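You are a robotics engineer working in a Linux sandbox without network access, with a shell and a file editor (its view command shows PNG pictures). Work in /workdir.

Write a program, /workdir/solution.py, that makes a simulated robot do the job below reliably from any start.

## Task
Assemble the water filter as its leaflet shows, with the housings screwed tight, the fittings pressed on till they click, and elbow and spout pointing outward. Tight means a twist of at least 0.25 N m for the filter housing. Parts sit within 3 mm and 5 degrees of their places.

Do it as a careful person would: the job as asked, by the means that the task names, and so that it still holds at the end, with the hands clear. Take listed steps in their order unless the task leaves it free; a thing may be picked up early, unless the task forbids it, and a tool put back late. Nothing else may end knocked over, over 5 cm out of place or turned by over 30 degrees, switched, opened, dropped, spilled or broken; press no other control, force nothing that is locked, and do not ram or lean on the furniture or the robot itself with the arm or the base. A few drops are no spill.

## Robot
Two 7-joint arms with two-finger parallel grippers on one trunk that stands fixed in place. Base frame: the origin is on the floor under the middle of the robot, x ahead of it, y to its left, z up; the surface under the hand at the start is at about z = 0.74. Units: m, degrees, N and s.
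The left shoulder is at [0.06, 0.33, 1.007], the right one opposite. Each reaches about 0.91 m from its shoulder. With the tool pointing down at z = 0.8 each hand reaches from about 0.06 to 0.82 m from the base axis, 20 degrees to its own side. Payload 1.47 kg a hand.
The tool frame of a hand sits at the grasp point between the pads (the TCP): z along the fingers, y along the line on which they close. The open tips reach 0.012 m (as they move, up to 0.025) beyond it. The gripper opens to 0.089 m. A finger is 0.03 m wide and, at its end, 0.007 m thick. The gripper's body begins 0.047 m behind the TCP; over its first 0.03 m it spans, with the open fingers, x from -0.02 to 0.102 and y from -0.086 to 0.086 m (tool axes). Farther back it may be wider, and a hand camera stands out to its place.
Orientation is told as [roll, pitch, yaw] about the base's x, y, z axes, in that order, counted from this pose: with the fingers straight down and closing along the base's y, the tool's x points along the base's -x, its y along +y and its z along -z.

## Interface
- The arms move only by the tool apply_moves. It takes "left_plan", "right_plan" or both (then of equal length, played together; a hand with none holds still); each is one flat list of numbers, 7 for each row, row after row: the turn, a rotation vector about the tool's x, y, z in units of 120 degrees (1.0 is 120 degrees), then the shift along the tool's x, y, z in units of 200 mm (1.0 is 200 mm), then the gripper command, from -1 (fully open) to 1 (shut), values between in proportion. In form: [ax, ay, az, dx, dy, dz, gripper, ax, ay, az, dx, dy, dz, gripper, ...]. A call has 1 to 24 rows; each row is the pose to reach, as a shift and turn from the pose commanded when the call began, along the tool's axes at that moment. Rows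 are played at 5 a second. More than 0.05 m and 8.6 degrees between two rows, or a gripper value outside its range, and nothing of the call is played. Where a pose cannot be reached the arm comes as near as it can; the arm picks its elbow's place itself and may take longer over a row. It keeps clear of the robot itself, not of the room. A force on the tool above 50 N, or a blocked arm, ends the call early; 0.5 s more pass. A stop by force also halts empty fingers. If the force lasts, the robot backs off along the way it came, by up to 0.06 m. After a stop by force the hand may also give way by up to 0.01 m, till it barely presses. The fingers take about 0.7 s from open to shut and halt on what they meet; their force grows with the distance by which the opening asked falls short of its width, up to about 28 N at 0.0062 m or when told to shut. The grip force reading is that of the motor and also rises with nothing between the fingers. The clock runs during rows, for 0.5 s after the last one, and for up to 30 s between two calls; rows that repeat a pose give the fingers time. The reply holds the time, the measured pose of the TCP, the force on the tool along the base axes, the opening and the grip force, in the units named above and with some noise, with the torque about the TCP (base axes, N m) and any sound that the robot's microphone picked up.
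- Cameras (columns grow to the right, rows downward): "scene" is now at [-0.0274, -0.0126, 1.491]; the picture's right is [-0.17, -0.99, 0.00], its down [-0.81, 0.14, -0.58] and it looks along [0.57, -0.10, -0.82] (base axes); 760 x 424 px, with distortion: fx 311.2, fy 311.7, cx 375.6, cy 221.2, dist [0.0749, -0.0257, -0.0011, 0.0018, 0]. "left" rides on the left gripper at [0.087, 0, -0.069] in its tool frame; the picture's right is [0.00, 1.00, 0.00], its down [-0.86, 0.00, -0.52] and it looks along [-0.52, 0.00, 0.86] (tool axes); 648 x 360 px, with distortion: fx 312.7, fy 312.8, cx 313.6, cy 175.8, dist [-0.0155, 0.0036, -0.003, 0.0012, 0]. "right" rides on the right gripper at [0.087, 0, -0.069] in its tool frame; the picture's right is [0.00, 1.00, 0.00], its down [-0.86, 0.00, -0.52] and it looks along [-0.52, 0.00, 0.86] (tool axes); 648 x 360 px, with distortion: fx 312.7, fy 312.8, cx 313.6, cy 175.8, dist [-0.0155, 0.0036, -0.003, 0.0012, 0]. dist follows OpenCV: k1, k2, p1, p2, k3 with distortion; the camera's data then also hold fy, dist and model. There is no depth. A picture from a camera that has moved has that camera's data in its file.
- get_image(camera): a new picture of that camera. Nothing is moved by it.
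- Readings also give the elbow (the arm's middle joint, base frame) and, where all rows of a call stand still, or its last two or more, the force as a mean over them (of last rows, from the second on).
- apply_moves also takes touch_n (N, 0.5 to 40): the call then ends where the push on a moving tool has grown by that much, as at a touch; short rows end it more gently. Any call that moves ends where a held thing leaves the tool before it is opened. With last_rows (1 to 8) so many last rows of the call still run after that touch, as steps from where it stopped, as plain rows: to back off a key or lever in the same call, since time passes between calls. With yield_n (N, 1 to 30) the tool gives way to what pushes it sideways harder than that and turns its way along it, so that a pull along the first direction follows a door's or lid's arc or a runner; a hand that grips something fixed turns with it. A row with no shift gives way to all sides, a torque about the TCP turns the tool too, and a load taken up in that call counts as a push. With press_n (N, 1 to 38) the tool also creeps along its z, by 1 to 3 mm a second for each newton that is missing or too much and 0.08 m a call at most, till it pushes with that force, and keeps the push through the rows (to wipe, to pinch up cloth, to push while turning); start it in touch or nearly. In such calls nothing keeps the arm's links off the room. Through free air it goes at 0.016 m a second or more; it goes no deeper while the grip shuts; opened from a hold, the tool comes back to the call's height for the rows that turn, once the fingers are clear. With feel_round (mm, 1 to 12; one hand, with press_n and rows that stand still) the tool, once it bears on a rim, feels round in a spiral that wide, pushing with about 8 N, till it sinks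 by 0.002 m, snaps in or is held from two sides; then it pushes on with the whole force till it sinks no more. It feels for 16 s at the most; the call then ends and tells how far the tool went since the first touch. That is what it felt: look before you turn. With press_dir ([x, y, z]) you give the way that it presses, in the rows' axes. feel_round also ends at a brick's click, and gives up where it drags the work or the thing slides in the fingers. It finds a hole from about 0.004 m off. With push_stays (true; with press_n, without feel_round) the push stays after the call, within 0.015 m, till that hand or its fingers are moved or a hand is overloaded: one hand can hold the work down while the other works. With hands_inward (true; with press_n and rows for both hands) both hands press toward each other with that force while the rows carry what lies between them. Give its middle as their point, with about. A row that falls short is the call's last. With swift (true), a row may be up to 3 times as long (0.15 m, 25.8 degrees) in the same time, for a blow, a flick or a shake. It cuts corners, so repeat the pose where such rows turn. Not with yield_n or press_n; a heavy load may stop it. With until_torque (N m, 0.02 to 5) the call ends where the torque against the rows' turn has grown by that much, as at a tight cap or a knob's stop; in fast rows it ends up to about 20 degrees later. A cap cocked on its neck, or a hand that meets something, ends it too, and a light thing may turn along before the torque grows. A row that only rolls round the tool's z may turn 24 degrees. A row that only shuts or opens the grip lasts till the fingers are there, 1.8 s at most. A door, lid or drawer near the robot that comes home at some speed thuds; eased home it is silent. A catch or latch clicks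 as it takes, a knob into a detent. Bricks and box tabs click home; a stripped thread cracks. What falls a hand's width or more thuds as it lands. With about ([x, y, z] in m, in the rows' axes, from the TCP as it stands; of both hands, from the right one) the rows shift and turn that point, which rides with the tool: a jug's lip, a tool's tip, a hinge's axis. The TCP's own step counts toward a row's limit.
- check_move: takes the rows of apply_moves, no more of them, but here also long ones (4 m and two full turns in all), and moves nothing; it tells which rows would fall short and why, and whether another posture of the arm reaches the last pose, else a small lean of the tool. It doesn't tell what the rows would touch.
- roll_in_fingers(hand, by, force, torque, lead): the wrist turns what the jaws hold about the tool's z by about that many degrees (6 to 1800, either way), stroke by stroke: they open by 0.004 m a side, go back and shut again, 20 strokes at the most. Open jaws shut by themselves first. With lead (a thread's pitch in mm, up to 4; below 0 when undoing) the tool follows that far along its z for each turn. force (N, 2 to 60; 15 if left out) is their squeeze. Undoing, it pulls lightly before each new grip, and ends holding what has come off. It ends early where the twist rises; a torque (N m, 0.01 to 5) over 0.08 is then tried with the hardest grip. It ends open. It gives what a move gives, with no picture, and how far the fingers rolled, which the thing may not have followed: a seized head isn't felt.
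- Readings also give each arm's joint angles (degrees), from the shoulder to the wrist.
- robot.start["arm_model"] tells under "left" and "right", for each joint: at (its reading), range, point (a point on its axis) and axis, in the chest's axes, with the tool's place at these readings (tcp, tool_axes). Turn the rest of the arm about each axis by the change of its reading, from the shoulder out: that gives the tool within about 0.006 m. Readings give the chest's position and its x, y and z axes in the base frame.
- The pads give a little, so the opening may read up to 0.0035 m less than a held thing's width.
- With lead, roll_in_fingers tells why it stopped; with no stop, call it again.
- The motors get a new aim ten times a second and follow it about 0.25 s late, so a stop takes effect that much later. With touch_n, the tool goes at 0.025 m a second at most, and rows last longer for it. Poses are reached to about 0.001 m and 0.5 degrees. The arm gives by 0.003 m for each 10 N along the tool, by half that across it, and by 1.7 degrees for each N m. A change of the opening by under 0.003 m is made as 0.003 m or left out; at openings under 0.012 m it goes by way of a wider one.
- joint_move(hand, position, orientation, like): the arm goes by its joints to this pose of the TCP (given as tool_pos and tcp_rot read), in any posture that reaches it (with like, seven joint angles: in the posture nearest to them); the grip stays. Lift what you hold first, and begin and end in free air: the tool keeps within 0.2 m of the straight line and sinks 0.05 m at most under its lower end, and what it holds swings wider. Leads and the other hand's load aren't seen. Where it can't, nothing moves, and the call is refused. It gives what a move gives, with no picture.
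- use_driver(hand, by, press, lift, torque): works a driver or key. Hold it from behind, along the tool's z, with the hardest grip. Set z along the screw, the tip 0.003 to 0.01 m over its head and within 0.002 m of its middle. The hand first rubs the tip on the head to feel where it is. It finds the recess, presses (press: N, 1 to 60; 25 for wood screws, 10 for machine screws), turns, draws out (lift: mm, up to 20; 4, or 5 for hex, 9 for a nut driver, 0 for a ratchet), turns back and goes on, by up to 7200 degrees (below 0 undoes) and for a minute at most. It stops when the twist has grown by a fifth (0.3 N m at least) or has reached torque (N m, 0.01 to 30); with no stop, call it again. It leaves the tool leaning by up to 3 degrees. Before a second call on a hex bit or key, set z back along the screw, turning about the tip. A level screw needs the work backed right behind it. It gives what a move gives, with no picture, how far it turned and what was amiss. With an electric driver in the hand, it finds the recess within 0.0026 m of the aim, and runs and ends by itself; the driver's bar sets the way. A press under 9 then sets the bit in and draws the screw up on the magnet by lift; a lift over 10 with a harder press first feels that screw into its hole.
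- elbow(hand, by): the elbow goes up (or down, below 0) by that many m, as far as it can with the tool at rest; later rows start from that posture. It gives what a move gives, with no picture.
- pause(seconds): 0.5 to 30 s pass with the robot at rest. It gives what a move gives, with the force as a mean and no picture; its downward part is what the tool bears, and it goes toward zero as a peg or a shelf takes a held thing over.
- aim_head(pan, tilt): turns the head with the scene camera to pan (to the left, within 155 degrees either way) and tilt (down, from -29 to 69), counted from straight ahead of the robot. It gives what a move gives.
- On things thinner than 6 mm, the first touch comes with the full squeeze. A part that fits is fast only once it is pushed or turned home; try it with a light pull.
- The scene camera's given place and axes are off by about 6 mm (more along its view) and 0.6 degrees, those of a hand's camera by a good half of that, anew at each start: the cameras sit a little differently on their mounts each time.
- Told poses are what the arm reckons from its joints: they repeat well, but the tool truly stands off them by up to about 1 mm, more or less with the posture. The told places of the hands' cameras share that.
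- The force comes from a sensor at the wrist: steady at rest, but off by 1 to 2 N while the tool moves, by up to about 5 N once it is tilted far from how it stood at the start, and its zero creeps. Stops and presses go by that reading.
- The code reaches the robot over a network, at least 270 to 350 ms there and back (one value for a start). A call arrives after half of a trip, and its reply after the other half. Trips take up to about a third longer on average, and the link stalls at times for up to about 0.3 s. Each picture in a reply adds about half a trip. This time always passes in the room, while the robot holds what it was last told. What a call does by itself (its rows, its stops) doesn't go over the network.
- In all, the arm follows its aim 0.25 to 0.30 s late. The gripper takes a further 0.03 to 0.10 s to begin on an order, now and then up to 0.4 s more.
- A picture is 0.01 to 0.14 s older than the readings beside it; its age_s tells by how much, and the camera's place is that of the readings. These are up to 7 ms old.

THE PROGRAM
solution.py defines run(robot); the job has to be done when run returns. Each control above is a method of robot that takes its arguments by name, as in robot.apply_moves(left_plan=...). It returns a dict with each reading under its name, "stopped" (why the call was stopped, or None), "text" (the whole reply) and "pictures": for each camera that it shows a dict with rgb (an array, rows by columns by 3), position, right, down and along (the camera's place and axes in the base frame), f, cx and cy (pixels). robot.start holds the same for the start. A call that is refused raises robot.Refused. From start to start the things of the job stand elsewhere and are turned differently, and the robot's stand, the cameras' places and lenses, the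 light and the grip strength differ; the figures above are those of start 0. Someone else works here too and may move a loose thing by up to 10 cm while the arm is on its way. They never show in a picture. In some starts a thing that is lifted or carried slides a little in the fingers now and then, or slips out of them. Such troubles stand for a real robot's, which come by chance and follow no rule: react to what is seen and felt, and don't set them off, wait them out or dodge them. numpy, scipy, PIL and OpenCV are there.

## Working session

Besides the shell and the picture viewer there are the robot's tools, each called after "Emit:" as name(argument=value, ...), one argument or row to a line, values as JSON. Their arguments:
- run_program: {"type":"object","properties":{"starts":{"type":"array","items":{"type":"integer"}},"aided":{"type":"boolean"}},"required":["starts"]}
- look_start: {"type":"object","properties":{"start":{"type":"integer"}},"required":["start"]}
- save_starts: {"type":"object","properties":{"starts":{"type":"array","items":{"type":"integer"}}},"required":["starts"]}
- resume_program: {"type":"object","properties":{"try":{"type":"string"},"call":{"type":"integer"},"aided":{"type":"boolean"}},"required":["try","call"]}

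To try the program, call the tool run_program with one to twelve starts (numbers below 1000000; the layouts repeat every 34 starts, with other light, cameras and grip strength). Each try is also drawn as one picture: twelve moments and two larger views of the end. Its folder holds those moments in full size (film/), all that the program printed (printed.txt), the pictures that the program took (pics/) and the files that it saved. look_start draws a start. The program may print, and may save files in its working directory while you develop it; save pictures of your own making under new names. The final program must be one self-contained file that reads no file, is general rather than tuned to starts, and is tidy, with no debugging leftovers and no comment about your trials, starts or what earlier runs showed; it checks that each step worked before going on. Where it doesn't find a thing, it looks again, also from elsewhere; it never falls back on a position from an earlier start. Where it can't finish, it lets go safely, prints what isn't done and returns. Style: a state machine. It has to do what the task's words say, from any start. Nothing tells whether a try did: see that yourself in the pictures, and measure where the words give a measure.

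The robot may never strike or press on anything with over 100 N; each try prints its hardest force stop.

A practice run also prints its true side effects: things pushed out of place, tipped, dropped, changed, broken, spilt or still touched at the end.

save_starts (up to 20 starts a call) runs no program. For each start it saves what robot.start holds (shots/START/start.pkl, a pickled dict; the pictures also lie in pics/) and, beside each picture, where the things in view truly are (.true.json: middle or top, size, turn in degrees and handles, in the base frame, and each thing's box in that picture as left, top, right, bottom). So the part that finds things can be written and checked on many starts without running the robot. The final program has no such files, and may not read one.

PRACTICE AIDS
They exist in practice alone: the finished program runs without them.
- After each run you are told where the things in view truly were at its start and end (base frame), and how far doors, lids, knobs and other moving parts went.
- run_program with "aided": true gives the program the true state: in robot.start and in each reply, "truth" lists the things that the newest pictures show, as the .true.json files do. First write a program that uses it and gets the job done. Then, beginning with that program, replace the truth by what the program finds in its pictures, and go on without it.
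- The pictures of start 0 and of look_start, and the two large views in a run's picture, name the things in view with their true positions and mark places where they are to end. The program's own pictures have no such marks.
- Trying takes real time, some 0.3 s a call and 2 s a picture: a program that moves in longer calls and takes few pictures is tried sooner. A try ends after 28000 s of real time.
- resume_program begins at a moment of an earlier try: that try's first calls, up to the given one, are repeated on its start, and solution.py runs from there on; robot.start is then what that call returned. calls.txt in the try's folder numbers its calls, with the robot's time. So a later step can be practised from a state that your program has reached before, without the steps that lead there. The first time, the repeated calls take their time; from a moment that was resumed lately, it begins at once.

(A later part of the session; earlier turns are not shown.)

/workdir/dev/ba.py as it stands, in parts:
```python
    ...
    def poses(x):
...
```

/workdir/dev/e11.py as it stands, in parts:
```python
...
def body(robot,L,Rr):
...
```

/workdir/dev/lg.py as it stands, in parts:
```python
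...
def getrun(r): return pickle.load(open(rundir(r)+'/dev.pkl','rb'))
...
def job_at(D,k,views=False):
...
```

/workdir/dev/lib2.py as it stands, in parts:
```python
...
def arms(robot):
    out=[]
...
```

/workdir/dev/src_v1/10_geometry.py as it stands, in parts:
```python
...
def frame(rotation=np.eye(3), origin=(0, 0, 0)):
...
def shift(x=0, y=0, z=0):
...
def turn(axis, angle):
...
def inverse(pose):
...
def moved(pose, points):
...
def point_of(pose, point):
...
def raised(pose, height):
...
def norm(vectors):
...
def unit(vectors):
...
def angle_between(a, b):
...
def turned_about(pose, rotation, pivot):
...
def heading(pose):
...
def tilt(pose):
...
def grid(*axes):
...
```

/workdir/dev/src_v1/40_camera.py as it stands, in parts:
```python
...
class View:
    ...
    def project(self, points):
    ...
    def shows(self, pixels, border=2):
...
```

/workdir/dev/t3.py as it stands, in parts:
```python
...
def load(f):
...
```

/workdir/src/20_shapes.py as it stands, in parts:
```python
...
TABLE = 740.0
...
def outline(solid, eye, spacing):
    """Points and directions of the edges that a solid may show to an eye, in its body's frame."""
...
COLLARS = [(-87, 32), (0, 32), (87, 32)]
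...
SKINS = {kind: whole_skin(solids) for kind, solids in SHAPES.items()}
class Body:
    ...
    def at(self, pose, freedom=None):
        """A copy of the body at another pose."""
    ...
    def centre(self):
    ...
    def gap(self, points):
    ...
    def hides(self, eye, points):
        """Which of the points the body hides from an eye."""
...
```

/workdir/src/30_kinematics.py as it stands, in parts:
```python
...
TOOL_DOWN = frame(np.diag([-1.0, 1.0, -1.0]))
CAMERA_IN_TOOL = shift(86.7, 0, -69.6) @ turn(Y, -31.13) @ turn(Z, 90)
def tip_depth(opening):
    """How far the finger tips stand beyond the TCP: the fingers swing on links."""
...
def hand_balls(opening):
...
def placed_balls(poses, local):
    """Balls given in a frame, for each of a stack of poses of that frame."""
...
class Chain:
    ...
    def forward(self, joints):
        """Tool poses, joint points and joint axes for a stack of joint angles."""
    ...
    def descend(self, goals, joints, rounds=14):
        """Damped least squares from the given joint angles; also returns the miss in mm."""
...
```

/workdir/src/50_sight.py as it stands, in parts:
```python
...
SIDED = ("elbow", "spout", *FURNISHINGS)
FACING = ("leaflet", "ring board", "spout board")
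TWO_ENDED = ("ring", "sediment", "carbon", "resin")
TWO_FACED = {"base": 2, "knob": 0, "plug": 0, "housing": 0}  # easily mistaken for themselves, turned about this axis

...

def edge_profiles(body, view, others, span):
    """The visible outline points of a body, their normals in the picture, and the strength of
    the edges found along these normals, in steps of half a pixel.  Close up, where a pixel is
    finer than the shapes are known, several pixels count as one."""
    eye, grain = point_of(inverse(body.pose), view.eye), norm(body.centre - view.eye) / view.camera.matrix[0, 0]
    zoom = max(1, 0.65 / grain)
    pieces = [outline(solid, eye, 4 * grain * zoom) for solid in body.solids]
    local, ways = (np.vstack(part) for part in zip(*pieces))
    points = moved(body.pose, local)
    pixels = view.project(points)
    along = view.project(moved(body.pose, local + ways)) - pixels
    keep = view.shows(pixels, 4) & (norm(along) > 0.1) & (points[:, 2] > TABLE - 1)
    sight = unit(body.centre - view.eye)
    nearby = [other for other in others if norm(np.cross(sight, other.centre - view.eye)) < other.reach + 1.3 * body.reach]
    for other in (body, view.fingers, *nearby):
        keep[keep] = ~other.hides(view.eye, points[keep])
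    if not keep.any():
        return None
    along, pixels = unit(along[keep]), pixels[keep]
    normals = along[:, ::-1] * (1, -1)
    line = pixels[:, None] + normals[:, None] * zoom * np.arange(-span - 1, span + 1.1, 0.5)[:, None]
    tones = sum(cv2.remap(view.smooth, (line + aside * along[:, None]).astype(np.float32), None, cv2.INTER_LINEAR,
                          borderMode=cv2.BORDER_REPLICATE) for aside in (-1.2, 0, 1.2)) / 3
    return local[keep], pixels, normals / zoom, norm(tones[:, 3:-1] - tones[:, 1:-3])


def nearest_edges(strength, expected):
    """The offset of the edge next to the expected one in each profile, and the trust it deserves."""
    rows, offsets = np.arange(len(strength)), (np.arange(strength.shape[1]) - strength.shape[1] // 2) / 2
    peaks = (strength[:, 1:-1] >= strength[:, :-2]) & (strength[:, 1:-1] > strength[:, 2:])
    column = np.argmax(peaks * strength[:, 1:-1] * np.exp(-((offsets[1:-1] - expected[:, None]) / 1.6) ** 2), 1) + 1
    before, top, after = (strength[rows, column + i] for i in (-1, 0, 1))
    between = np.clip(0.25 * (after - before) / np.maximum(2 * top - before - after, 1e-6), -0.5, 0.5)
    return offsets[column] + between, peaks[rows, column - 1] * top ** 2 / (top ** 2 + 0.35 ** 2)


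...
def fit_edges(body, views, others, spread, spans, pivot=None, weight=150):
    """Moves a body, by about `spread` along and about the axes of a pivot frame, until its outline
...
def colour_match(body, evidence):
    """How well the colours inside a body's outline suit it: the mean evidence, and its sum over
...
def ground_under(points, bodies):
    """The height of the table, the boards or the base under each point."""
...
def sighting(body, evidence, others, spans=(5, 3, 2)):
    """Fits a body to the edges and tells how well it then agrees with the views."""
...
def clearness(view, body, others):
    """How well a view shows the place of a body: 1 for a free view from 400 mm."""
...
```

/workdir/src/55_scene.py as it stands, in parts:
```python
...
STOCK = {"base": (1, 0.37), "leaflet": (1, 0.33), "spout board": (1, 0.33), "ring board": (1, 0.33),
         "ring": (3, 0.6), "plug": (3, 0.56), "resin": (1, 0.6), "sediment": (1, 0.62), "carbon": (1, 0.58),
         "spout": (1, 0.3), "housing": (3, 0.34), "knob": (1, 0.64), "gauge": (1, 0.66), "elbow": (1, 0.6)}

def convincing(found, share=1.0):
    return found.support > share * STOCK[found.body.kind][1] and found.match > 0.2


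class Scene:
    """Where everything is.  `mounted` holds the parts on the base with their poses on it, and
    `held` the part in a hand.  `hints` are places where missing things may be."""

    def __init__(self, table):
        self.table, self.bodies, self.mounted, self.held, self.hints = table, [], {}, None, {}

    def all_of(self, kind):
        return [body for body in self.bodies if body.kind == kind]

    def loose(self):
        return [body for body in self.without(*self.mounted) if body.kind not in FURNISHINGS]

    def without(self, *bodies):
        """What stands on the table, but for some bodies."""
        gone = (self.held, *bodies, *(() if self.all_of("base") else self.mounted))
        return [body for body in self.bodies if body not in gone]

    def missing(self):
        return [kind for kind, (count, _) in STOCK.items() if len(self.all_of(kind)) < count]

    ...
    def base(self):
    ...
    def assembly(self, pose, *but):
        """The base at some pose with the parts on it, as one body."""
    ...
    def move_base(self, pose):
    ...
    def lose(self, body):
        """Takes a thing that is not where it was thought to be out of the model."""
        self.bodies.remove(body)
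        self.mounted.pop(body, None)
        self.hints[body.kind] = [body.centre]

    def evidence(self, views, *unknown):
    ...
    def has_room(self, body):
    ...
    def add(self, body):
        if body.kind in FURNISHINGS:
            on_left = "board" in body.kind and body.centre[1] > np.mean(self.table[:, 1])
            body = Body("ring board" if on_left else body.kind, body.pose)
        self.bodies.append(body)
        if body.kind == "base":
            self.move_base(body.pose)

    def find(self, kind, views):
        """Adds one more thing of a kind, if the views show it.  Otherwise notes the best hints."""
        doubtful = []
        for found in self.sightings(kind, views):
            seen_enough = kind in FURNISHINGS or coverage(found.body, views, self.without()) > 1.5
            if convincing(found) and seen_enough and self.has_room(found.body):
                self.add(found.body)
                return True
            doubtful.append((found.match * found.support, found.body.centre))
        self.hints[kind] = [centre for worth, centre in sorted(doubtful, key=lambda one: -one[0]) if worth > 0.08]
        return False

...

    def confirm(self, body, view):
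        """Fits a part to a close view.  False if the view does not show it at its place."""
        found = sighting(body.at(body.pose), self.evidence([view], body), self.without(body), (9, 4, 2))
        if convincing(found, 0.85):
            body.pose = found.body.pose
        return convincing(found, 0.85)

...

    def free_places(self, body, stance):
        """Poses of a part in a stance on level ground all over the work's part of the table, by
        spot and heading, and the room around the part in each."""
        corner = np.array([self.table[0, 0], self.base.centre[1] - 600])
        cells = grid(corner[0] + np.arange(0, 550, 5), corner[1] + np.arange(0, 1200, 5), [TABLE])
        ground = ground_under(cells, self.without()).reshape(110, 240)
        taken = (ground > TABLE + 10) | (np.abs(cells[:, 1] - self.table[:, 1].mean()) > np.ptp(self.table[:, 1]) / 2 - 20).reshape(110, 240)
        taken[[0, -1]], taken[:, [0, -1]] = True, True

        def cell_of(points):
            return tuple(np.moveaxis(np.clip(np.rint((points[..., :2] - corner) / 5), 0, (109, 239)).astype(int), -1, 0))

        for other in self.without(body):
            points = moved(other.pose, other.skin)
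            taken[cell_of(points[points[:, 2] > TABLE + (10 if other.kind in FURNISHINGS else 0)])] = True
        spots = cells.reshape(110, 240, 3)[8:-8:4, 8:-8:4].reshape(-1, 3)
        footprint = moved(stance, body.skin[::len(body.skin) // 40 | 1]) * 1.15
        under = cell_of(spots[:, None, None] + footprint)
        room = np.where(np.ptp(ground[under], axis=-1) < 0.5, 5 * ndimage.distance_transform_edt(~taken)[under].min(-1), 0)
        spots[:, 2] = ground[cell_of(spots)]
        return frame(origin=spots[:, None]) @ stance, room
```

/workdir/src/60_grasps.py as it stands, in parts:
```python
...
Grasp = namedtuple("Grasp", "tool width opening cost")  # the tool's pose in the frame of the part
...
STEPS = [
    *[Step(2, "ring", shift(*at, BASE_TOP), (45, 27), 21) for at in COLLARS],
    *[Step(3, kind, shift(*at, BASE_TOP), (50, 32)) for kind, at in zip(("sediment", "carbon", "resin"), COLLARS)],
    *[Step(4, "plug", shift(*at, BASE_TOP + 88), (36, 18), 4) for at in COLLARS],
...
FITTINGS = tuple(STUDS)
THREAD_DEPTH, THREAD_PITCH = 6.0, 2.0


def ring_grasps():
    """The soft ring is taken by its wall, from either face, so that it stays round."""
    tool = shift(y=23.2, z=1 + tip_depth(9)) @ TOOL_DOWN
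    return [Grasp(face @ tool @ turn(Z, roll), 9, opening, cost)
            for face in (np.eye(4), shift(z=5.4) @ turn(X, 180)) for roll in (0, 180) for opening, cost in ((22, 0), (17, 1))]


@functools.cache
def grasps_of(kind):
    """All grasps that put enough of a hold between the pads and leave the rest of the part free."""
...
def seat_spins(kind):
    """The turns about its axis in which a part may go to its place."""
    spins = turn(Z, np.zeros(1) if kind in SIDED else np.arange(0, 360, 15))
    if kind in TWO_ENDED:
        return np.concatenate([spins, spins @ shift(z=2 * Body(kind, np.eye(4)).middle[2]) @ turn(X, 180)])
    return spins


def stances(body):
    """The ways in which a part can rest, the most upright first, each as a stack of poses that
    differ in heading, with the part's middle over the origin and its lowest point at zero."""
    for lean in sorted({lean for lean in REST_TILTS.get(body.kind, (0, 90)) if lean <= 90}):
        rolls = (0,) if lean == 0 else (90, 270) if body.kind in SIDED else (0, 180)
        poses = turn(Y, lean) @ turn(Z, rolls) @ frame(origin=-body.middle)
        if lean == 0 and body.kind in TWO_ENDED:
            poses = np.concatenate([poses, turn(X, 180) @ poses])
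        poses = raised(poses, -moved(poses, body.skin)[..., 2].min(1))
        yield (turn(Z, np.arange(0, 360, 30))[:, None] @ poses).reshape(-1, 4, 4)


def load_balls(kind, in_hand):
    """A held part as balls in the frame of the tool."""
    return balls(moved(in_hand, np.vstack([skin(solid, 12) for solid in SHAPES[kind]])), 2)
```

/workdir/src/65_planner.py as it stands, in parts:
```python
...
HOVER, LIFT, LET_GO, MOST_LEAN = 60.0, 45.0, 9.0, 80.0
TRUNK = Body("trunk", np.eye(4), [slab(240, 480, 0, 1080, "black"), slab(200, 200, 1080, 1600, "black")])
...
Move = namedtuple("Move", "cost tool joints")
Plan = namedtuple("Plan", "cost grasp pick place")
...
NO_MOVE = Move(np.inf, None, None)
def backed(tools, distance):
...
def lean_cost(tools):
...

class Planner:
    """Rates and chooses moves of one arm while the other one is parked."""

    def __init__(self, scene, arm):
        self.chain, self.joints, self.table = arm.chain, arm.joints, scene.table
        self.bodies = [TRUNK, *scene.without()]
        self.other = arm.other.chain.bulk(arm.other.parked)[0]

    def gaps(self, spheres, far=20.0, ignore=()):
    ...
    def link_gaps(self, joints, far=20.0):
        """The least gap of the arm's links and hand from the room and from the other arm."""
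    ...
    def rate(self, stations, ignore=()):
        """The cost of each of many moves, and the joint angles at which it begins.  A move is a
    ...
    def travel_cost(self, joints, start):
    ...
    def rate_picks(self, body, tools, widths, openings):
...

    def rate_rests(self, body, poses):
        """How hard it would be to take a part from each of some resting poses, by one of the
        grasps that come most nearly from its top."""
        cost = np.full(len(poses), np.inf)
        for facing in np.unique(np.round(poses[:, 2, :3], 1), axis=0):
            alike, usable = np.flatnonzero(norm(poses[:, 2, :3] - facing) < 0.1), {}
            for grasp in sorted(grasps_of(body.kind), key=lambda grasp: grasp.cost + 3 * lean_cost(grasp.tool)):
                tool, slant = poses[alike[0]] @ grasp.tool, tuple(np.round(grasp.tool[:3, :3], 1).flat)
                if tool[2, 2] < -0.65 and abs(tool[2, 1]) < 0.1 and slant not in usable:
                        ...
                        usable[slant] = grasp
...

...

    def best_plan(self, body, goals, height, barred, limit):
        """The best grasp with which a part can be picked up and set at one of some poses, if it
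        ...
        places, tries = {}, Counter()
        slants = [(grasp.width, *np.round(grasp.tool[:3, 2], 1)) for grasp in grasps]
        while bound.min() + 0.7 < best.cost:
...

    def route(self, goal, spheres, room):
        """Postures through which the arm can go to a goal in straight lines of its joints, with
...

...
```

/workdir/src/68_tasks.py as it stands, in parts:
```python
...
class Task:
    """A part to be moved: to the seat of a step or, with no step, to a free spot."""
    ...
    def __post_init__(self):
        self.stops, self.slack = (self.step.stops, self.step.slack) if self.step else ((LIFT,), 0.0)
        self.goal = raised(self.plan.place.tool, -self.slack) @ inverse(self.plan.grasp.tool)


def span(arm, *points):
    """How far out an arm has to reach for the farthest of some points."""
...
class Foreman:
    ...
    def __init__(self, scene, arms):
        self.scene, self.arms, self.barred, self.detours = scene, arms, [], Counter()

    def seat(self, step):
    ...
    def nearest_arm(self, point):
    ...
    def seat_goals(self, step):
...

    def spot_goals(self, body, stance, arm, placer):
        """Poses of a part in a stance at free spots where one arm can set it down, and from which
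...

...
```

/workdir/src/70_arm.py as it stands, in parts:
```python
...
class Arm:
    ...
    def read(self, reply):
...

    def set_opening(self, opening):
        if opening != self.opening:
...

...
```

```bash
cd /workdir; cp -r src dev/src_v2; python - <<'EOF'
import re
def sub(path, old, new, count=1):
    s=open(path).read()
    assert s.count(old)>=1, (path, old[:60])
    assert count!=1 or s.count(old)==1, (path, old[:60], s.count(old))
    open(path,'w').write(s.replace(old,new))

# ---- sight
p='src/50_sight.py'
sub(p,'''TWO_ENDED = ("ring", "sediment", "carbon", "resin")
''','''CARTRIDGES = ("sediment", "carbon", "resin")
TWO_ENDED = ("ring", *CARTRIDGES)
''')
s=open(p).read()
a=s.index('def edge_profiles'); b=s.index('def nearest_edges')
s=s[:a]+'''def outline_in_view(body, view, others):
    """The points of a body's outline that a view shows, their pixels and directions in the picture,
    and the zoom: close up, where a pixel is finer than the shapes are known, several count as one."""
    eye, grain = point_of(inverse(body.pose), view.eye), norm(body.centre - view.eye) / view.camera.matrix[0, 0]
    zoom = max(1, 0.65 / grain)
    pieces = [outline(solid, eye, 4 * grain * zoom) for solid in body.solids]
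    local, ways = (np.vstack(part) for part in zip(*pieces))
    points = moved(body.pose, local)
    pixels = view.project(points)
    along = view.project(moved(body.pose, local + ways)) - pixels
    keep = view.shows(pixels, 4) & (norm(along) > 0.1) & (points[:, 2] > TABLE - 1)
    sight = unit(body.centre - view.eye)
    nearby = [other for other in others if norm(np.cross(sight, other.centre - view.eye)) < other.reach + 1.3 * body.reach]
    for other in (body, view.fingers, *nearby):
        keep[keep] = ~other.hides(view.eye, points[keep])
    return local[keep], pixels[keep], unit(along[keep]), zoom


def edge_profiles(body, view, others, span):
    """The visible outline points of a body, their pixels and normals in the picture, and the
    strength of the edges found along these normals, in steps of half a pixel."""
    local, pixels, along, zoom = outline_in_view(body, view, others)
    if len(local) == 0:
        return None
    normals = along[:, ::-1] * (1, -1)
    line = pixels[:, None] + normals[:, None] * zoom * np.arange(-span - 1, span + 1.1, 0.5)[:, None]
    tones = sum(cv2.remap(view.smooth, (line + aside * along[:, None]).astype(np.float32), None, cv2.INTER_LINEAR,
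                          borderMode=cv2.BORDER_REPLICATE) for aside in (-1.2, 0, 1.2)) / 3
    return local, pixels, normals / zoom, norm(tones[:, 3:-1] - tones[:, 1:-3])


'''+s[b:]
open(p,'w').write(s)

# ---- scene
p='src/55_scene.py'
s=open(p).read()
a=s.index('def convincing'); b=s.index('    def all_of')
s=s[:a]+'''class Scene:
    """Where everything is.  `mounted` holds the parts on the base with their poses on it, and
    `held` the part in a hand.  `hints` are places where missing things may be, and a base that
    is missing stays an obstacle as a `ghost`."""

    def __init__(self, table):
        self.table, self.bodies, self.mounted, self.held = table, [], {}, None
        self.hints, self.ghosts = {}, []

'''+s[b:]
open(p,'w').write(s)
sub(p,'''    def missing(self):''','''    def obstacles(self):
        return [*self.without(), *self.ghosts]

    def missing(self):''')
sub(p,'''        self.bodies.remove(body)
        self.mounted.pop(body, None)
''','''        if body.kind == "base":
            self.ghosts = [self.assembly(body.pose)]
        self.bodies.remove(body)
        self.mounted.pop(body, None)
''')
sub(p,'''        self.bodies.append(body)
        if body.kind == "base":
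            self.move_base(body.pose)
''','''        if body.kind == "ring" and tilt(body.pose) > 90:
            body.pose = turned_about(body.pose, turn(body.pose[:3, 0], 180), body.centre)
        self.bodies.append(body)
        if body.kind == "base":
            self.ghosts = []
            self.move_base(body.pose)
''')
sub(p,'''            if convincing(found) and seen_enough and self.has_room(found.body):''','''            if found.support > STOCK[kind][1] and found.match > 0.2 and seen_enough and self.has_room(found.body):''')
s=open(p).read()
a=s.index('    def confirm'); b=s.index('    def free_places')
s=s[:a]+'''    def confirm(self, body, view, freedom):
        """Fits a part to a close view.  False if the view does not show it near its place."""
        found = sighting(body.at(body.pose, freedom), self.evidence([view], body), self.without(body), (9, 4, 2))
        there = found.support > 0.72 * STOCK[body.kind][1] and found.match > -0.15
        if there:
            body.pose = found.body.pose
        return there

    def vanished(self, view):
        """The loose parts whose places a view shows well, but empty."""
        return [body for body in self.loose() if clearness(view, body, self.without(body)) > 1.3 and body.kind != "spout"
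                and colour_match(body, self.evidence([view], body))[0] < -0.3]

    def sight_base(self, view, seat, *but):
        """Fits the base to a close view of a seat.  Returns the base's pose as the view shows it,
        which shares the camera's errors with all else in that view, or None if it is not there."""
        whole = self.assembly(self.base.pose, *but)
        others = [*self.without(self.base, *self.mounted), *but]
        if len(outline_in_view(whole, view, others)[0]) < 40:
            return whole.pose
        before = (whole.pose @ seat)[:3, 3]
        if fit_edges(whole, [view], others, (3, 3, 1, 0.25, 0.25, 1), (9, 4, 2), frame(origin=before)) < 0.36:
            return None
        seen = (whole.pose @ seat)[:3, 3]
        ray = unit(seen - view.eye)
        level = seen + ray * (before[2] - seen[2]) * ray[2] / max(ray[2] ** 2, 0.15)
        self.move_base(frame(origin=level) @ turn(Z, heading(whole.pose)) @ frame(origin=-seat[:3, 3]))
        return whole.pose

    def sight_held(self, view, tool, in_hand):
        """Fits the held part to a view from its hand.  Returns its pose in the hand, or None, and
        whether it has slid from where it was thought to be."""
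        grip = tool @ shift(z=tip_depth(view.opening) - 8)
        loose = 3.0 * np.abs(in_hand[:3, 2]) * (self.held.kind == "elbow") + 2.0 * X * (self.held.kind == "ring")

        def fit(swung, spread, spans):
            trial = self.held.at(grip @ turn(Y, swung) @ inverse(grip) @ tool @ in_hand)
            return fit_edges(trial, [view], [], spread + np.r_[0, 0, 0, loose], spans, grip, 12), inverse(tool) @ trial.pose

        firm = fit(0, (1.5, 0.7, 1.2, 0.7, 1.5, 0.7), (5, 3, 2))
        slid = fit(0, (6, 0.8, 6, 1.5, 8, 1.5), (16, 6, 3))
        if max(firm[0], slid[0]) < 0.5:
            slid = max(slid, *(fit(swung, (6, 0.8, 6, 1.5, 8, 1.5), (16, 6, 3)) for swung in (-60, -40, -20, 20, 40, 60)),
                       key=lambda one: one[0])
        has_slid = slid[0] > firm[0] + 0.06
        support, pose = slid if has_slid else firm
        return pose if support > 0.36 else None, has_slid

'''+s[b:]
open(p,'w').write(s)
sub(p,'''        corner = np.array([self.table[0, 0], self.base.centre[1] - 600])''','''        corner = np.array([self.table[0, 0], self.table[:, 1].mean() - 600])''')
sub(p,'''        ground = ground_under(cells, self.without()).reshape(110, 240)''','''        ground = ground_under(cells, self.obstacles()).reshape(110, 240)''')
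sub(p,'''        for other in self.without(body):
            points = moved(other.pose, other.skin)
            taken''','''        for other in self.without(body):
            points = moved(other.pose, other.skin)
            taken''')

# ---- grasps
p='src/60_grasps.py'
sub(p,'''(45, 27), 21)''','''(46, 30), 21)''')
sub(p,'''zip(("sediment", "carbon", "resin"), COLLARS)''','''zip(CARTRIDGES, COLLARS)''')
s=open(p).read()
a=s.index('def ring_grasps'); b=s.index('@functools.cache')
s=s[:a]+'''def ring_grasps():
    """The soft ring is taken by its wall, so that it stays round.  The hand may lean outward
    about the edge of the inner finger."""
    tool = shift(y=4.6, z=tip_depth(9)) @ TOOL_DOWN
    return [Grasp(shift(y=RING_WALL - 4.6, z=1) @ turn(X, -lean) @ tool @ turn(Z, roll), 9, opening, cost + lean / 40)
            for lean in (0, 8, 16, 22) for roll in (0, 180) for opening, cost in ((18, 0), (15, 1))]


'''+s[b:]
open(p,'w').write(s)
sub(p,'''THREAD_DEPTH, THREAD_PITCH = 6.0, 2.0
''','''THREAD_DEPTH, THREAD_PITCH = 6.0, 2.0
RING_WALL, RING_DIP, RING_OVERSHOOT, RING_DRAW = 23.0, 7.0, 1.0, 2.4
''')
sub(p,'''    """The turns about its axis in which a part may go to its place."""
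    spins = turn(Z, np.zeros(1) if kind in SIDED else np.arange(0, 360, 15))
    if kind in TWO_ENDED:''','''    """The turns in which a part may go to its place.  A ring dips its free side behind the collar."""
    spins = turn(Z, np.zeros(1) if kind in SIDED else np.arange(0, 360, 15))
    if kind == "ring":
        return spins @ shift(y=RING_WALL - RING_OVERSHOOT) @ turn(X, RING_DIP) @ shift(y=-RING_WALL)
    if kind in CARTRIDGES:''')
sub(p,'''        if lean == 0 and body.kind in TWO_ENDED:''','''        if lean == 0 and body.kind in CARTRIDGES:''')
sub(p,'''def load_balls''','''def rest_slack(kind):
    """How far over the table a part may be when the fingers that set it down touch first."""
    return 8.0 if kind == "ring" else 1.5


def load_balls''')
EOF
grep -n "convincing" src/*
```

```text
(no output)
```

```bash
cd /workdir; grep -n -B3 -A3 -E "route room (8|20) " runs/016_*/printed.txt | cut -c1-170 | head -80; grep -n REFUSED runs/016_*/printed.txt | cut -c1-200
```

```text
runs/016_start31/printed.txt-65-   306 s call 153 snap 34 decide 
runs/016_start31/printed.txt-66-   306 s call 153 snap 35 hunt missing ['ring']
runs/016_start31/printed.txt-67-     route room 35 None
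runs/016_start31/printed.txt:68:     route room 20 None
runs/016_start31/printed.txt:69:     route room 8 None
runs/016_start31/printed.txt-70-While in 'hunt': the right arm has no free way
runs/016_start31/printed.txt-71-   306 s call 153 snap 36 recover 
runs/016_start31/printed.txt-72-   314 s call 154 snap 37 decide 
--
runs/016_start34/printed.txt-252-   786 s call 399 snap 114 decide 
runs/016_start34/printed.txt-253-   786 s call 399 snap 115 hunt missing ['base']
runs/016_start34/printed.txt-254-     route room 35 None
runs/016_start34/printed.txt:255:     route room 20 2
runs/016_start34/printed.txt-256-     find base False [] 
runs/016_start34/printed.txt-257-     cpu 11 s
runs/016_start34/printed.txt-258-   809 s call 409 snap 116 decide 
--
runs/016_start38/printed.txt-291-   822 s call 434 snap 133 decide 
runs/016_start38/printed.txt-292-   822 s call 434 snap 134 hunt missing ['base']
runs/016_start38/printed.txt-293-     route room 35 None
runs/016_start38/printed.txt:294:     route room 20 2
runs/016_start38/printed.txt-295-     find base True [637.1  20.2 771. ] truth-est [-0.1  0.8  0. ] tilt 0/0
runs/016_start38/printed.txt-296-   840 s call 444 snap 135 decide 
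runs/016_start38/printed.txt-297-   840 s call 444 snap 136 replan 
--
runs/016_start38/printed.txt-308-   876 s call 460 snap 142 decide 
runs/016_start38/printed.txt-309-   876 s call 460 snap 143 hunt missing ['base']
runs/016_start38/printed.txt-310-     route room 35 None
runs/016_start38/printed.txt:311:     route room 20 2
runs/016_start38/printed.txt-312-     find base True [636.9  20.2 771. ] truth-est [0.1 0.8 0. ] tilt 0/0
runs/016_start38/printed.txt-313-   895 s call 470 snap 144 decide 
runs/016_start38/printed.txt-314-   895 s call 470 snap 145 replan 
--
runs/016_start38/printed.txt-325-   929 s call 486 snap 151 decide 
runs/016_start38/printed.txt-326-   929 s call 486 snap 152 hunt missing ['base']
runs/016_start38/printed.txt-327-     route room 35 None
runs/016_start38/printed.txt:328:     route room 20 None
runs/016_start38/printed.txt-329-     find base True [636.9  20.2 771. ] truth-est [0.1 0.8 0. ] tilt 0/0
runs/016_start38/printed.txt-330-   945 s call 495 snap 153 decide 
runs/016_start38/printed.txt-331-   945 s call 495 snap 154 replan 
--
runs/016_start38/printed.txt-342-   978 s call 511 snap 160 decide 
runs/016_start38/printed.txt-343-   978 s call 511 snap 161 hunt missing ['base']
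runs/016_start38/printed.txt-344-     route room 35 None
runs/016_start38/printed.txt:345:     route room 20 2
runs/016_start38/printed.txt-346-     find base True [637.   20.2 771. ] truth-est [-0.   0.8  0. ] tilt 0/0
runs/016_start38/printed.txt-347-   996 s call 521 snap 162 decide 
runs/016_start38/printed.txt-348-   996 s call 521 snap 163 replan 
--
runs/016_start38/printed.txt-359-  1028 s call 537 snap 169 decide 
runs/016_start38/printed.txt-360-  1028 s call 537 snap 170 hunt missing ['base']
runs/016_start38/printed.txt-361-     route room 35 None
runs/016_start38/printed.txt:362:     route room 20 None
runs/016_start38/printed.txt-363-     find base True [637.   20.1 771. ] truth-est [0.  0.9 0. ] tilt 0/0
runs/016_start38/printed.txt-364-  1044 s call 546 snap 171 decide 
runs/016_start38/printed.txt-365-  1044 s call 546 snap 172 replan 
--
runs/016_start38/printed.txt-376-  1076 s call 562 snap 178 decide 
runs/016_start38/printed.txt-377-  1076 s call 562 snap 179 hunt missing ['base']
runs/016_start38/printed.txt-378-     route room 35 None
runs/016_start38/printed.txt:379:     route room 20 None
runs/016_start38/printed.txt-380-     find base True [637.   20.2 771. ] truth-est [0.  0.8 0. ] tilt 0/0
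runs/016_start38/printed.txt-381-  1092 s call 571 snap 180 decide 
runs/016_start38/printed.txt-382-  1092 s call 571 snap 181 replan 
--
runs/016_start38/printed.txt-393-  1124 s call 587 snap 187 decide 
runs/016_start38/printed.txt-394-  1124 s call 587 snap 188 hunt missing ['base']
runs/016_start38/printed.txt-395-     route room 35 None
runs/016_start38/printed.txt:396:     route room 20 2
runs/016_start38/printed.txt-397-     find base True [637.   20.3 771. ] truth-est [0.  0.7 0. ] tilt 0/0
runs/016_start38/printed.txt-398-  1141 s call 597 snap 189 decide 
runs/016_start38/printed.txt-399-  1141 s call 597 snap 190 replan 
--
runs/016_start38/printed.txt-410-  1174 s call 613 snap 196 decide 
runs/016_start38/printed.txt-411-  1174 s call 613 snap 197 hunt missing ['base']
runs/016_start38/printed.txt-412-     route room 35 None
runs/016_start38/printed.txt:413:     route room 20 3
runs/016_start38/printed.txt-414-     find base True [636.9  20.2 771. ] truth-est [0.1 0.8 0. ] tilt 0/0
runs/016_start38/printed.txt-415-  1194 s call 624 snap 198 decide 
runs/016_start38/printed.txt-416-  1194 s call 624 snap 199 replan 
runs/016_start34/printed.txt:227:     ! REFUSED joint_move it found no way there; nothing moved
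runs/016_start38/printed.txt:646:     ! REFUSED joint_move it found no way there; nothing moved
```

```bash
cd /workdir; python - <<'EOF'
def sub(path, old, new, count=1):
    s=open(path).read()
    assert s.count(old)>=1, (path, old[:60])
    assert count!=1 or s.count(old)==1, (path, old[:60], s.count(old))
    open(path,'w').write(s.replace(old,new))
def between(path,a,b,new):
    s=open(path).read(); i=s.index(a); j=s.index(b,i) if b else len(s)
    open(path,'w').write(s[:i]+new+s[j:])

p='src/65_planner.py'
sub(p,'[TRUNK, *scene.without()]','[TRUNK, *scene.obstacles()]')
sub(p,'''class Planner:''','''def slant_of(grasp):
    """Grasps of one slant differ only in where along the part and how deep they take hold."""
    return grasp.width, *np.round(grasp.tool[:3, :3], 1).flat


def sees_seat(grasp):
    """Whether the hand's camera has the place under a held part in its picture."""
    _, down, along = point_of(inverse(grasp.tool @ CAMERA_IN_TOOL), -25 * Z)
    return abs(down) < 0.52 * along


class Planner:''')
between(p,'    def rate_rests','    def best_plan','''    def rate_rests(self, body, poses, slants):
        """How hard it would be to take a part from each of some resting poses.  Grasps of the given
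        slants are tried first, at their costs, then those that come most nearly from its top."""
        def liking(grasp):
            return grasp.cost + slants.get(slant_of(grasp), 12 + 3 * lean_cost(grasp.tool))

        cost, grasps = np.full(len(poses), np.inf), sorted(grasps_of(body.kind), key=liking)
        for facing in np.unique(np.round(poses[:, 2, :3], 1), axis=0):
            alike, usable = np.flatnonzero(norm(poses[:, 2, :3] - facing) < 0.1), {}
            for grasp in grasps:
                tool = poses[alike[0]] @ grasp.tool
                if tool[2, 2] < -0.45 and abs(tool[2, 1]) < 0.1 and slant_of(grasp) not in usable:
                    hand = placed_balls(tool, hand_balls(grasp.width))
                    if (hand[:, 2] - hand[:, 3]).min() > moved(poses[alike[0]], body.skin)[:, 2].min() + 0.5:
                        usable[slant_of(grasp)] = grasp
                if len(usable) == 4:
                    break
            for grasp in usable.values():
                tools = poses[alike] @ grasp.tool
                effort = self.rate_picks(body, tools, grasp.width, grasp.opening)[0] + lean_cost(tools)
                cost[alike] = np.minimum(cost[alike], effort + liking(grasp))
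        return cost

    def best_place(self, body, grasp, goals, height, start):
        """The best way to lower a held part to one of some poses, let go and draw back."""
        tools = goals @ grasp.tool
        tools = tools[angle_between(tools[:, :3, 2], -Z) < MOST_LEAN]
        if len(tools) == 0:
            return NO_MOVE
        cost, joints = self.rate([*[(raised(tools, height * share), grasp.width) for share in (1, 0.66, 0.33)],
                                  *[(backed(tools, distance), grasp.width + LET_GO) for distance in (HOVER, 30, 12, 0)],
                                  (tools, grasp.width)], [body])
        cost = cost + lean_cost(tools) + self.travel_cost(joints, start) + (not sees_seat(grasp))
        return Move(cost.min(), tools[cost.argmin()], joints[cost.argmin()])

    def rate_slants(self, body, goals, height):
        """The slants of grasp with which a part can be set at one of some poses, and their costs."""
        costs, tries = {}, Counter()
        for grasp in sorted(grasps_of(body.kind), key=lambda grasp: grasp.cost):
            slant = slant_of(grasp)
            if slant not in costs and tries[slant] < 3 and grasp.opening > grasp.width + 15:
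                tries[slant] += 1
                cost = self.best_place(body, grasp, goals, height, self.joints).cost
                costs.update({slant: cost} if np.isfinite(cost) else {})
        return costs

''')
sub(p,'''        slants = [(grasp.width, *np.round(grasp.tool[:3, 2], 1)) for grasp in grasps]''','''        slants = [slant_of(grasp) for grasp in grasps]''')
between(p,'    def route',None,'''    def route(self, goal, spheres, room, loaded):
        """Postures through which the arm can go to a goal in straight lines of its joints, with
        the given balls in its tool frame and, except near the ends, this much room around them.
        A load is kept over the table."""
        def free(joints):
            tools = self.chain.forward(joints)[0]
            gaps = np.minimum(self.gaps(placed_balls(tools, spheres), room).min(1), self.link_gaps(joints, room))
            return np.minimum(gaps, tools[:, 0, 3] - self.table[0, 0] - room) if loaded else gaps, tools

        def needed(tools):
            away = norm(tools[:, None, :3, 3] - ends[:, :3, 3])
            leaving = end_gaps - 1.5 + 0.2 * np.maximum(away - 25, 0) - np.clip(away / 10, 0, 0.3 * np.maximum(end_gaps, 0))
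            return np.minimum(leaving.min(1), room - 0.1)

        def passable(a, b):
            gaps, tools = free(np.linspace(nodes[a], nodes[b], 4 + int(np.abs(nodes[a] - nodes[b]).max() / 4)))
            places = tools[:, :3, 3]
            aside = norm(places - np.linspace(places[0], places[-1], len(places)))
            return (gaps > needed(tools)).all() and aside.max() < 160 and places[:, 2].min() > min(places[[0, -1], 2]) - 35

        nodes = np.array([self.joints, goal])
        end_gaps, ends = free(nodes)
        offsets = np.vstack([grid((0, 70, 170), (25, 60, 110, 180, 270), [0]), grid([0], (0, 50), (40, 100))])
        seeds = np.repeat(np.linspace(self.joints, goal, 3 if room > 20 else 5), len(offsets), 0)
        vias, (inward, up, back) = self.chain.forward(seeds)[0], np.resize(offsets, (len(seeds), 3)).T[..., None]
        vias[:, :3, 3] += unit((self.chain.shoulder - vias[:, :3, 3]) * (1, 1, 0)) * inward + Z * up - vias[:, :3, 2] * back
        joints, miss = self.chain.descend(vias, seeds)
        gaps, vias = free(joints)
        usable = (miss < 1) & (gaps > needed(vias)) & (np.abs(joints - self.chain.limits.mean(1)) < np.ptp(self.chain.limits, axis=1) / 2 - 3).all(1)
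        nodes, places = np.vstack([nodes, joints[usable]]), np.concatenate([ends, vias[usable]])[:, :3, 3]
        lengths = 150 + norm(places[:, None] - places) + np.abs(nodes[:, None] - nodes).max(2)
        queue, reached = [(0.0, 0.0, [0])], set()
        while queue:
            _, so_far, path = heapq.heappop(queue)
            if path[-1] not in reached and (len(path) == 1 or passable(*path[-2:])):
                if path[-1] == 1:
                    return nodes[path[1:]]
                reached.add(path[-1])
                for node in set(range(len(nodes))) - reached:
                    length = so_far + lengths[path[-1], node]
                    heapq.heappush(queue, (length + lengths[node, 1] * (node != 1), length, path + [node]))
        return None
''')
EOF
cat > /tmp/r1.py <<'EOF'
exec(open('/workdir/dev/lg.py').read())
D=getrun('016_start31'); job=job_at(D,35); job.scene.ghosts=[]
a=job.arms[1]; print(job.arm.side,a.joints,a.pose[:3,3],a.parked,a.width, job.arms[0].joints, job.arms[0].parked)
P=Planner(job.scene,a)
for j in (a.joints,a.parked):
    t=a.chain.forward(j)[0]; print(P.gaps(placed_balls(t,hand_balls(round(a.width))),35),P.link_gaps(j[None],35))
for room in (35,20,8):
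    t=time.time(); print(P.route(a.parked,hand_balls(round(a.width)),room,False),time.time()-t)
print(job.scene.hints)
EOF
python /tmp/r1.py; sed -n 55,80p runs/016_start31/printed.txt | cut -c1-200
```

```text
right [-14.2  35.5  -1.   66.6  -3.1  71.8  30.7] [ 699.9 -514.3  981.4] [-10.9 -48.7   0.  128.5  -0.  100.2  99.2] 88.9 [-12.  -48.7   0.8 128.4   0.4 100.3  98.4] [-10.7 -48.7   0.  128.5   0.  100.2  99.2]
[[35.   3.5]] [35.]
[[35. 35.]] [35.]
[[-10.9 -48.7   0.  128.5  -0.  100.2  99.2]] 0.019291162490844727
[[-10.9 -48.7   0.  128.5  -0.  100.2  99.2]] 0.02405548095703125
[[-10.9 -48.7   0.  128.5  -0.  100.2  99.2]] 0.024120330810546875
{'ring': []}
   249 s call 122 snap 28 decide 
   249 s call 122 snap 29 hunt missing ['ring']
     find ring False [array([476. , 336.4, 895.5])] 
   263 s call 132 snap 30 decide 
   263 s call 132 snap 31 hunt missing ['ring']
     find ring False [] 
   283 s call 142 snap 32 decide 
   283 s call 142 snap 33 hunt missing ['ring']
     route room 35 2
     find ring False [] 
   306 s call 153 snap 34 decide 
   306 s call 153 snap 35 hunt missing ['ring']
     route room 35 None
     route room 20 None
     route room 8 None
While in 'hunt': the right arm has no free way
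   306 s call 153 snap 36 recover 
   314 s call 154 snap 37 decide 
   314 s call 154 snap 38 hunt missing ['ring']
     find ring False [] 
   328 s call 164 snap 39 decide 
   328 s call 164 snap 40 hunt missing ['ring']
     find ring False [] 
   346 s call 173 snap 41 decide 
== left ring step 2 cost 3.3 lean 0/0 w9 at [470.  392.8 758.7] tilt 0
   346 s call 173 snap 42 reach 
```

```bash
cd /workdir; python - <<'EOF'
def sub(path, old, new, count=1):
    s=open(path).read()
    assert s.count(old)>=1, (path, old[:60])
    assert count!=1 or s.count(old)==1, (path, old[:60], s.count(old))
    open(path,'w').write(s.replace(old,new))
def between(path,a,b,new):
    s=open(path).read(); i=s.index(a); j=s.index(b,i) if b else len(s)
    open(path,'w').write(s[:i]+new+s[j:])

p='src/68_tasks.py'
sub(p,'''        self.stops, self.slack = (self.step.stops, self.step.slack) if self.step else ((LIFT,), 0.0)
''','''        self.slack = self.step.slack if self.step else rest_slack(self.body.kind)
        self.stops = self.step.stops if self.step else (LIFT + self.slack,)
''')
sub(p,'''        self.scene, self.arms, self.barred, self.detours = scene, arms, [], Counter()
''','''        self.scene, self.arms, self.barred = scene, arms, []
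        self.detours, self.tampings = Counter(), Counter()
''')
between(p,'    def spot_goals',None,'''    def spot_goals(self, body, stance, arm, step):
        """Poses of a part in a stance at free spots where an arm can set it down, and from which it
        can best be taken again, on to the seat of a step if there is one."""
        placer = self.nearest_arm(self.seat(step)[:3, 3]) if step else arm
        poses, room = self.scene.free_places(body, stance)
        cost = np.where(room > 25, (np.maximum(80 - room, 0) / 25) ** 2, np.inf)
        cost += (np.maximum(self.scene.table[0, 0] + 110 - poses[..., 0, 3], 0) / 40) ** 2
        for one in (arm, placer):
            cost += (np.maximum(np.abs(span(one, poses[..., :3, 3]) - 490) - 90, 0) / 60) ** 2
        goals = []
        for column, costs in zip(poses.swapaxes(0, 1), cost.T):
            for _ in range(5):
                if np.isfinite(costs.min()):
                    goals.append(column[costs.argmin()])
                    costs[norm(column[:, :3, 3] - goals[-1][:3, 3]) < 80] = np.inf
        if not goals:
            return np.zeros((0, 4, 4))
        goals, planner = np.array(goals), Planner(self.scene, placer)
        slants = planner.rate_slants(body, self.seat_goals(step), step.stops[0] - step.slack) if step else {}
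        ease = planner.rate_rests(body, goals, slants)
        handy = np.argsort(ease)[:min(48, np.sum(ease <= ease.min() + 1.5))]
        return raised(goals[handy], rest_slack(body.kind))

    def is_covered(self, body):
        """Whether lifting a part would push another one."""
        points = moved(raised(body.pose, np.array([6, 15, 30])), body.skin)
        return any(other.gap(points).min() < -2.5 for other in self.scene.loose() if other is not body)

    def blockers(self, step):
        """The loose parts that lie in the way into the seat of a step."""
        points = moved(raised(self.seat(step), np.arange(0, step.stops[0], 7)), SKINS[step.kind])
        return [other for other in self.scene.loose() if other.gap(points).min() < 0.5]

    def direct(self, step, bodies, limit=np.inf):
        """The easiest way to take one of some parts straight to the seat of a step."""
        seat, best = self.seat(step)[:3, 3], None
        for body, arm in sorted(itertools.product(bodies, self.arms), key=lambda pair: span(pair[1], pair[0].centre, seat)):
            if span(arm, body.centre, seat) > 900 or best and limit < 4:
                break
            plan = Planner(self.scene, arm).best_plan(body, self.seat_goals(step), step.stops[0] - step.slack, self.barred, limit)
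            if plan:
                best, limit = Task(arm, body, step, plan), plan.cost - 0.3
        return best

    def set_aside(self, body, step):
        """Ways to set a part down at a free spot, one for each stance."""
        for stance in stances(body):
            for arm in sorted(self.arms, key=lambda arm: span(arm, body.centre)):
                goals = self.spot_goals(body, stance, arm, step) if span(arm, body.centre) < 950 else []
                plan = len(goals) and Planner(self.scene, arm).best_plan(body, goals, LIFT, self.barred, np.inf)
                if plan:
                    yield Task(arm, body, None, plan)
                    break

    def detour(self, step, bodies, limit):
        """A way to set a part down so that it is then easier to take to its seat.  With no limit
        to the cost, a way that only brings it into a handier pose will do."""
        handier = None
        for body in bodies:
            for task in self.set_aside(body, step):
                before, body.pose = body.pose, task.goal
                onward = self.direct(step, [body], limit - 3 - task.plan.cost / 4)
                body.pose = before
                if onward:
                    return task
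                if limit == np.inf and self.detours[body] < 2 and not handier:
                    handier = task
        return handier

    def clearing(self, bodies):
        """A way to move the first of some parts that can be moved out of the way."""
        for body in bodies:
            if self.detours[body] < 3 and not self.is_covered(body):
                for task in self.set_aside(body, None):
                    return task
        return None

    def neighbours(self, step, bodies):
        """The loose parts near the seat of a step or near one of some parts, nearest first."""
        def distance(other):
            return other.gap(np.array([self.seat(step)[:3, 3], *(body.centre for body in bodies if body is not other)])).min()

        return sorted((other for other in self.scene.loose() if distance(other) < 130), key=distance)

    def task_for(self, step):
        """The task that takes a part to the seat of a step, or else one that helps toward it."""
        blockers = self.blockers(step)
        bodies = [body for body in blockers or self.scene.loose() if body.kind == step.kind]
        if len(blockers) > min(1, len(bodies)):
            task, other = None, self.clearing(blockers)
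        else:
            free = sorted((body for body in bodies if not self.is_covered(body)), key=lambda body: self.scene.base.gap(body.centre))
            strays = [body for body in free if self.scene.base.gap(body.centre) < body.reach]
            task = strays and self.direct(step, strays) or self.direct(step, free)
            if not bodies or task and (task.plan.cost < 8 or self.detours[step]) or self.detours[step] > 7:
                return task
            other = self.detour(step, free, task.plan.cost if task else np.inf)
            other = other or (None if task else self.clearing(self.neighbours(step, bodies)))
        if other:
            self.detours.update([step, other.body])
        return other or task

    def task_with(self, arm, step, grasp):
        """What to do with the held part: take it to the seat of a step, or else set it down."""
        def choices():
            if step and not self.blockers(step):
                yield step, self.seat_goals(step), step.stops[0] - step.slack
            for stance in stances(body):
                yield None, self.spot_goals(body, stance, arm, step), LIFT

        body, planner = self.scene.held, Planner(self.scene, arm)
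        for chosen, goals, height in choices():
            place = planner.best_place(body, grasp, goals, height, arm.joints)
            if np.isfinite(place.cost):
                return Task(arm, body, chosen, Plan(place.cost, grasp, None, place))
        return None

    def tamping(self, step):
        """A way to push down a ring that is caught on its collar, with a finger on either side."""
        seat, best = self.seat(step)[:3, 3], None
        for ring in self.blockers(step) if step.kind == "ring" and self.tampings[step] < 3 else []:
            if ring.kind == "ring" and norm((ring.centre - seat)[:2]) < 5 and tilt(ring.pose) < 21:
                slope = np.degrees(np.arctan2(ring.pose[1, 2], ring.pose[0, 2]))
                for arm, lean, aside in itertools.product(self.arms, (0, 12, -12, 24, -24), (0, 20, -20, 40, -40)):
                    tool = turn(Y, lean) @ TOOL_DOWN @ shift(x=13 * np.sign(lean), z=-tip_depth(TAMP_OPENING))
                    grasp = Grasp(tool, TAMP_OPENING, TAMP_OPENING, 0)
                    goals = frame(origin=seat + 6.5 * Z) @ turn(Z, slope + aside + np.array([90, 270]))
                    place = Planner(self.scene, arm).best_place(ring, grasp, goals, LIFT, arm.joints)
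                    cost = place.cost + abs(aside) / 20 + abs(lean) / 12
                    if cost < (best.plan.cost if best else np.inf):
                        best = Task(arm, ring, step, Plan(cost, grasp, None, place))
        self.tampings[step] += best is not None
        return best
''')
sub('src/60_grasps.py','''RING_WALL, RING_DIP''','''TAMP_OPENING = 48
RING_WALL, RING_DIP''')
sub('src/65_planner.py',''' and tries[slant] < 3 and grasp.opening > grasp.width + 15:''',''' and tries[slant] < 3:''')
sub('src/65_planner.py','''        for grasp in sorted(grasps_of(body.kind), key=lambda grasp: grasp.cost):
            slant = slant_of(grasp)''','''        for grasp in sorted(grasps_of(body.kind)[::2], key=lambda grasp: grasp.cost):
            slant = slant_of(grasp)''')

p='src/70_arm.py'
sub(p,'''    def set_opening(self, opening):''','''    def twist_about(self, point):
        """The torque on the hand about the vertical through a point, in N m."""
        return self.torque[2] + np.cross(self.pose[:3, 3] - point, self.force)[2] / 1000

    def set_opening(self, opening):''')
EOF
python - <<'EOF'
exec(open('/workdir/dev/load.py').read())
for lean in (12,-12):
    t=turn(Y, lean) @ TOOL_DOWN @ shift(x=13 * np.sign(lean), z=-tip_depth(48))
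    print(moved(t,[(15,0,tip_depth(48)),(-15,0,tip_depth(48))]))
EOF
```

```text
[[-27.4   0.    5.8]
 [  2.    0.   -0.4]]
[[-2.   0.  -0.4]
 [27.4  0.   5.8]]
```

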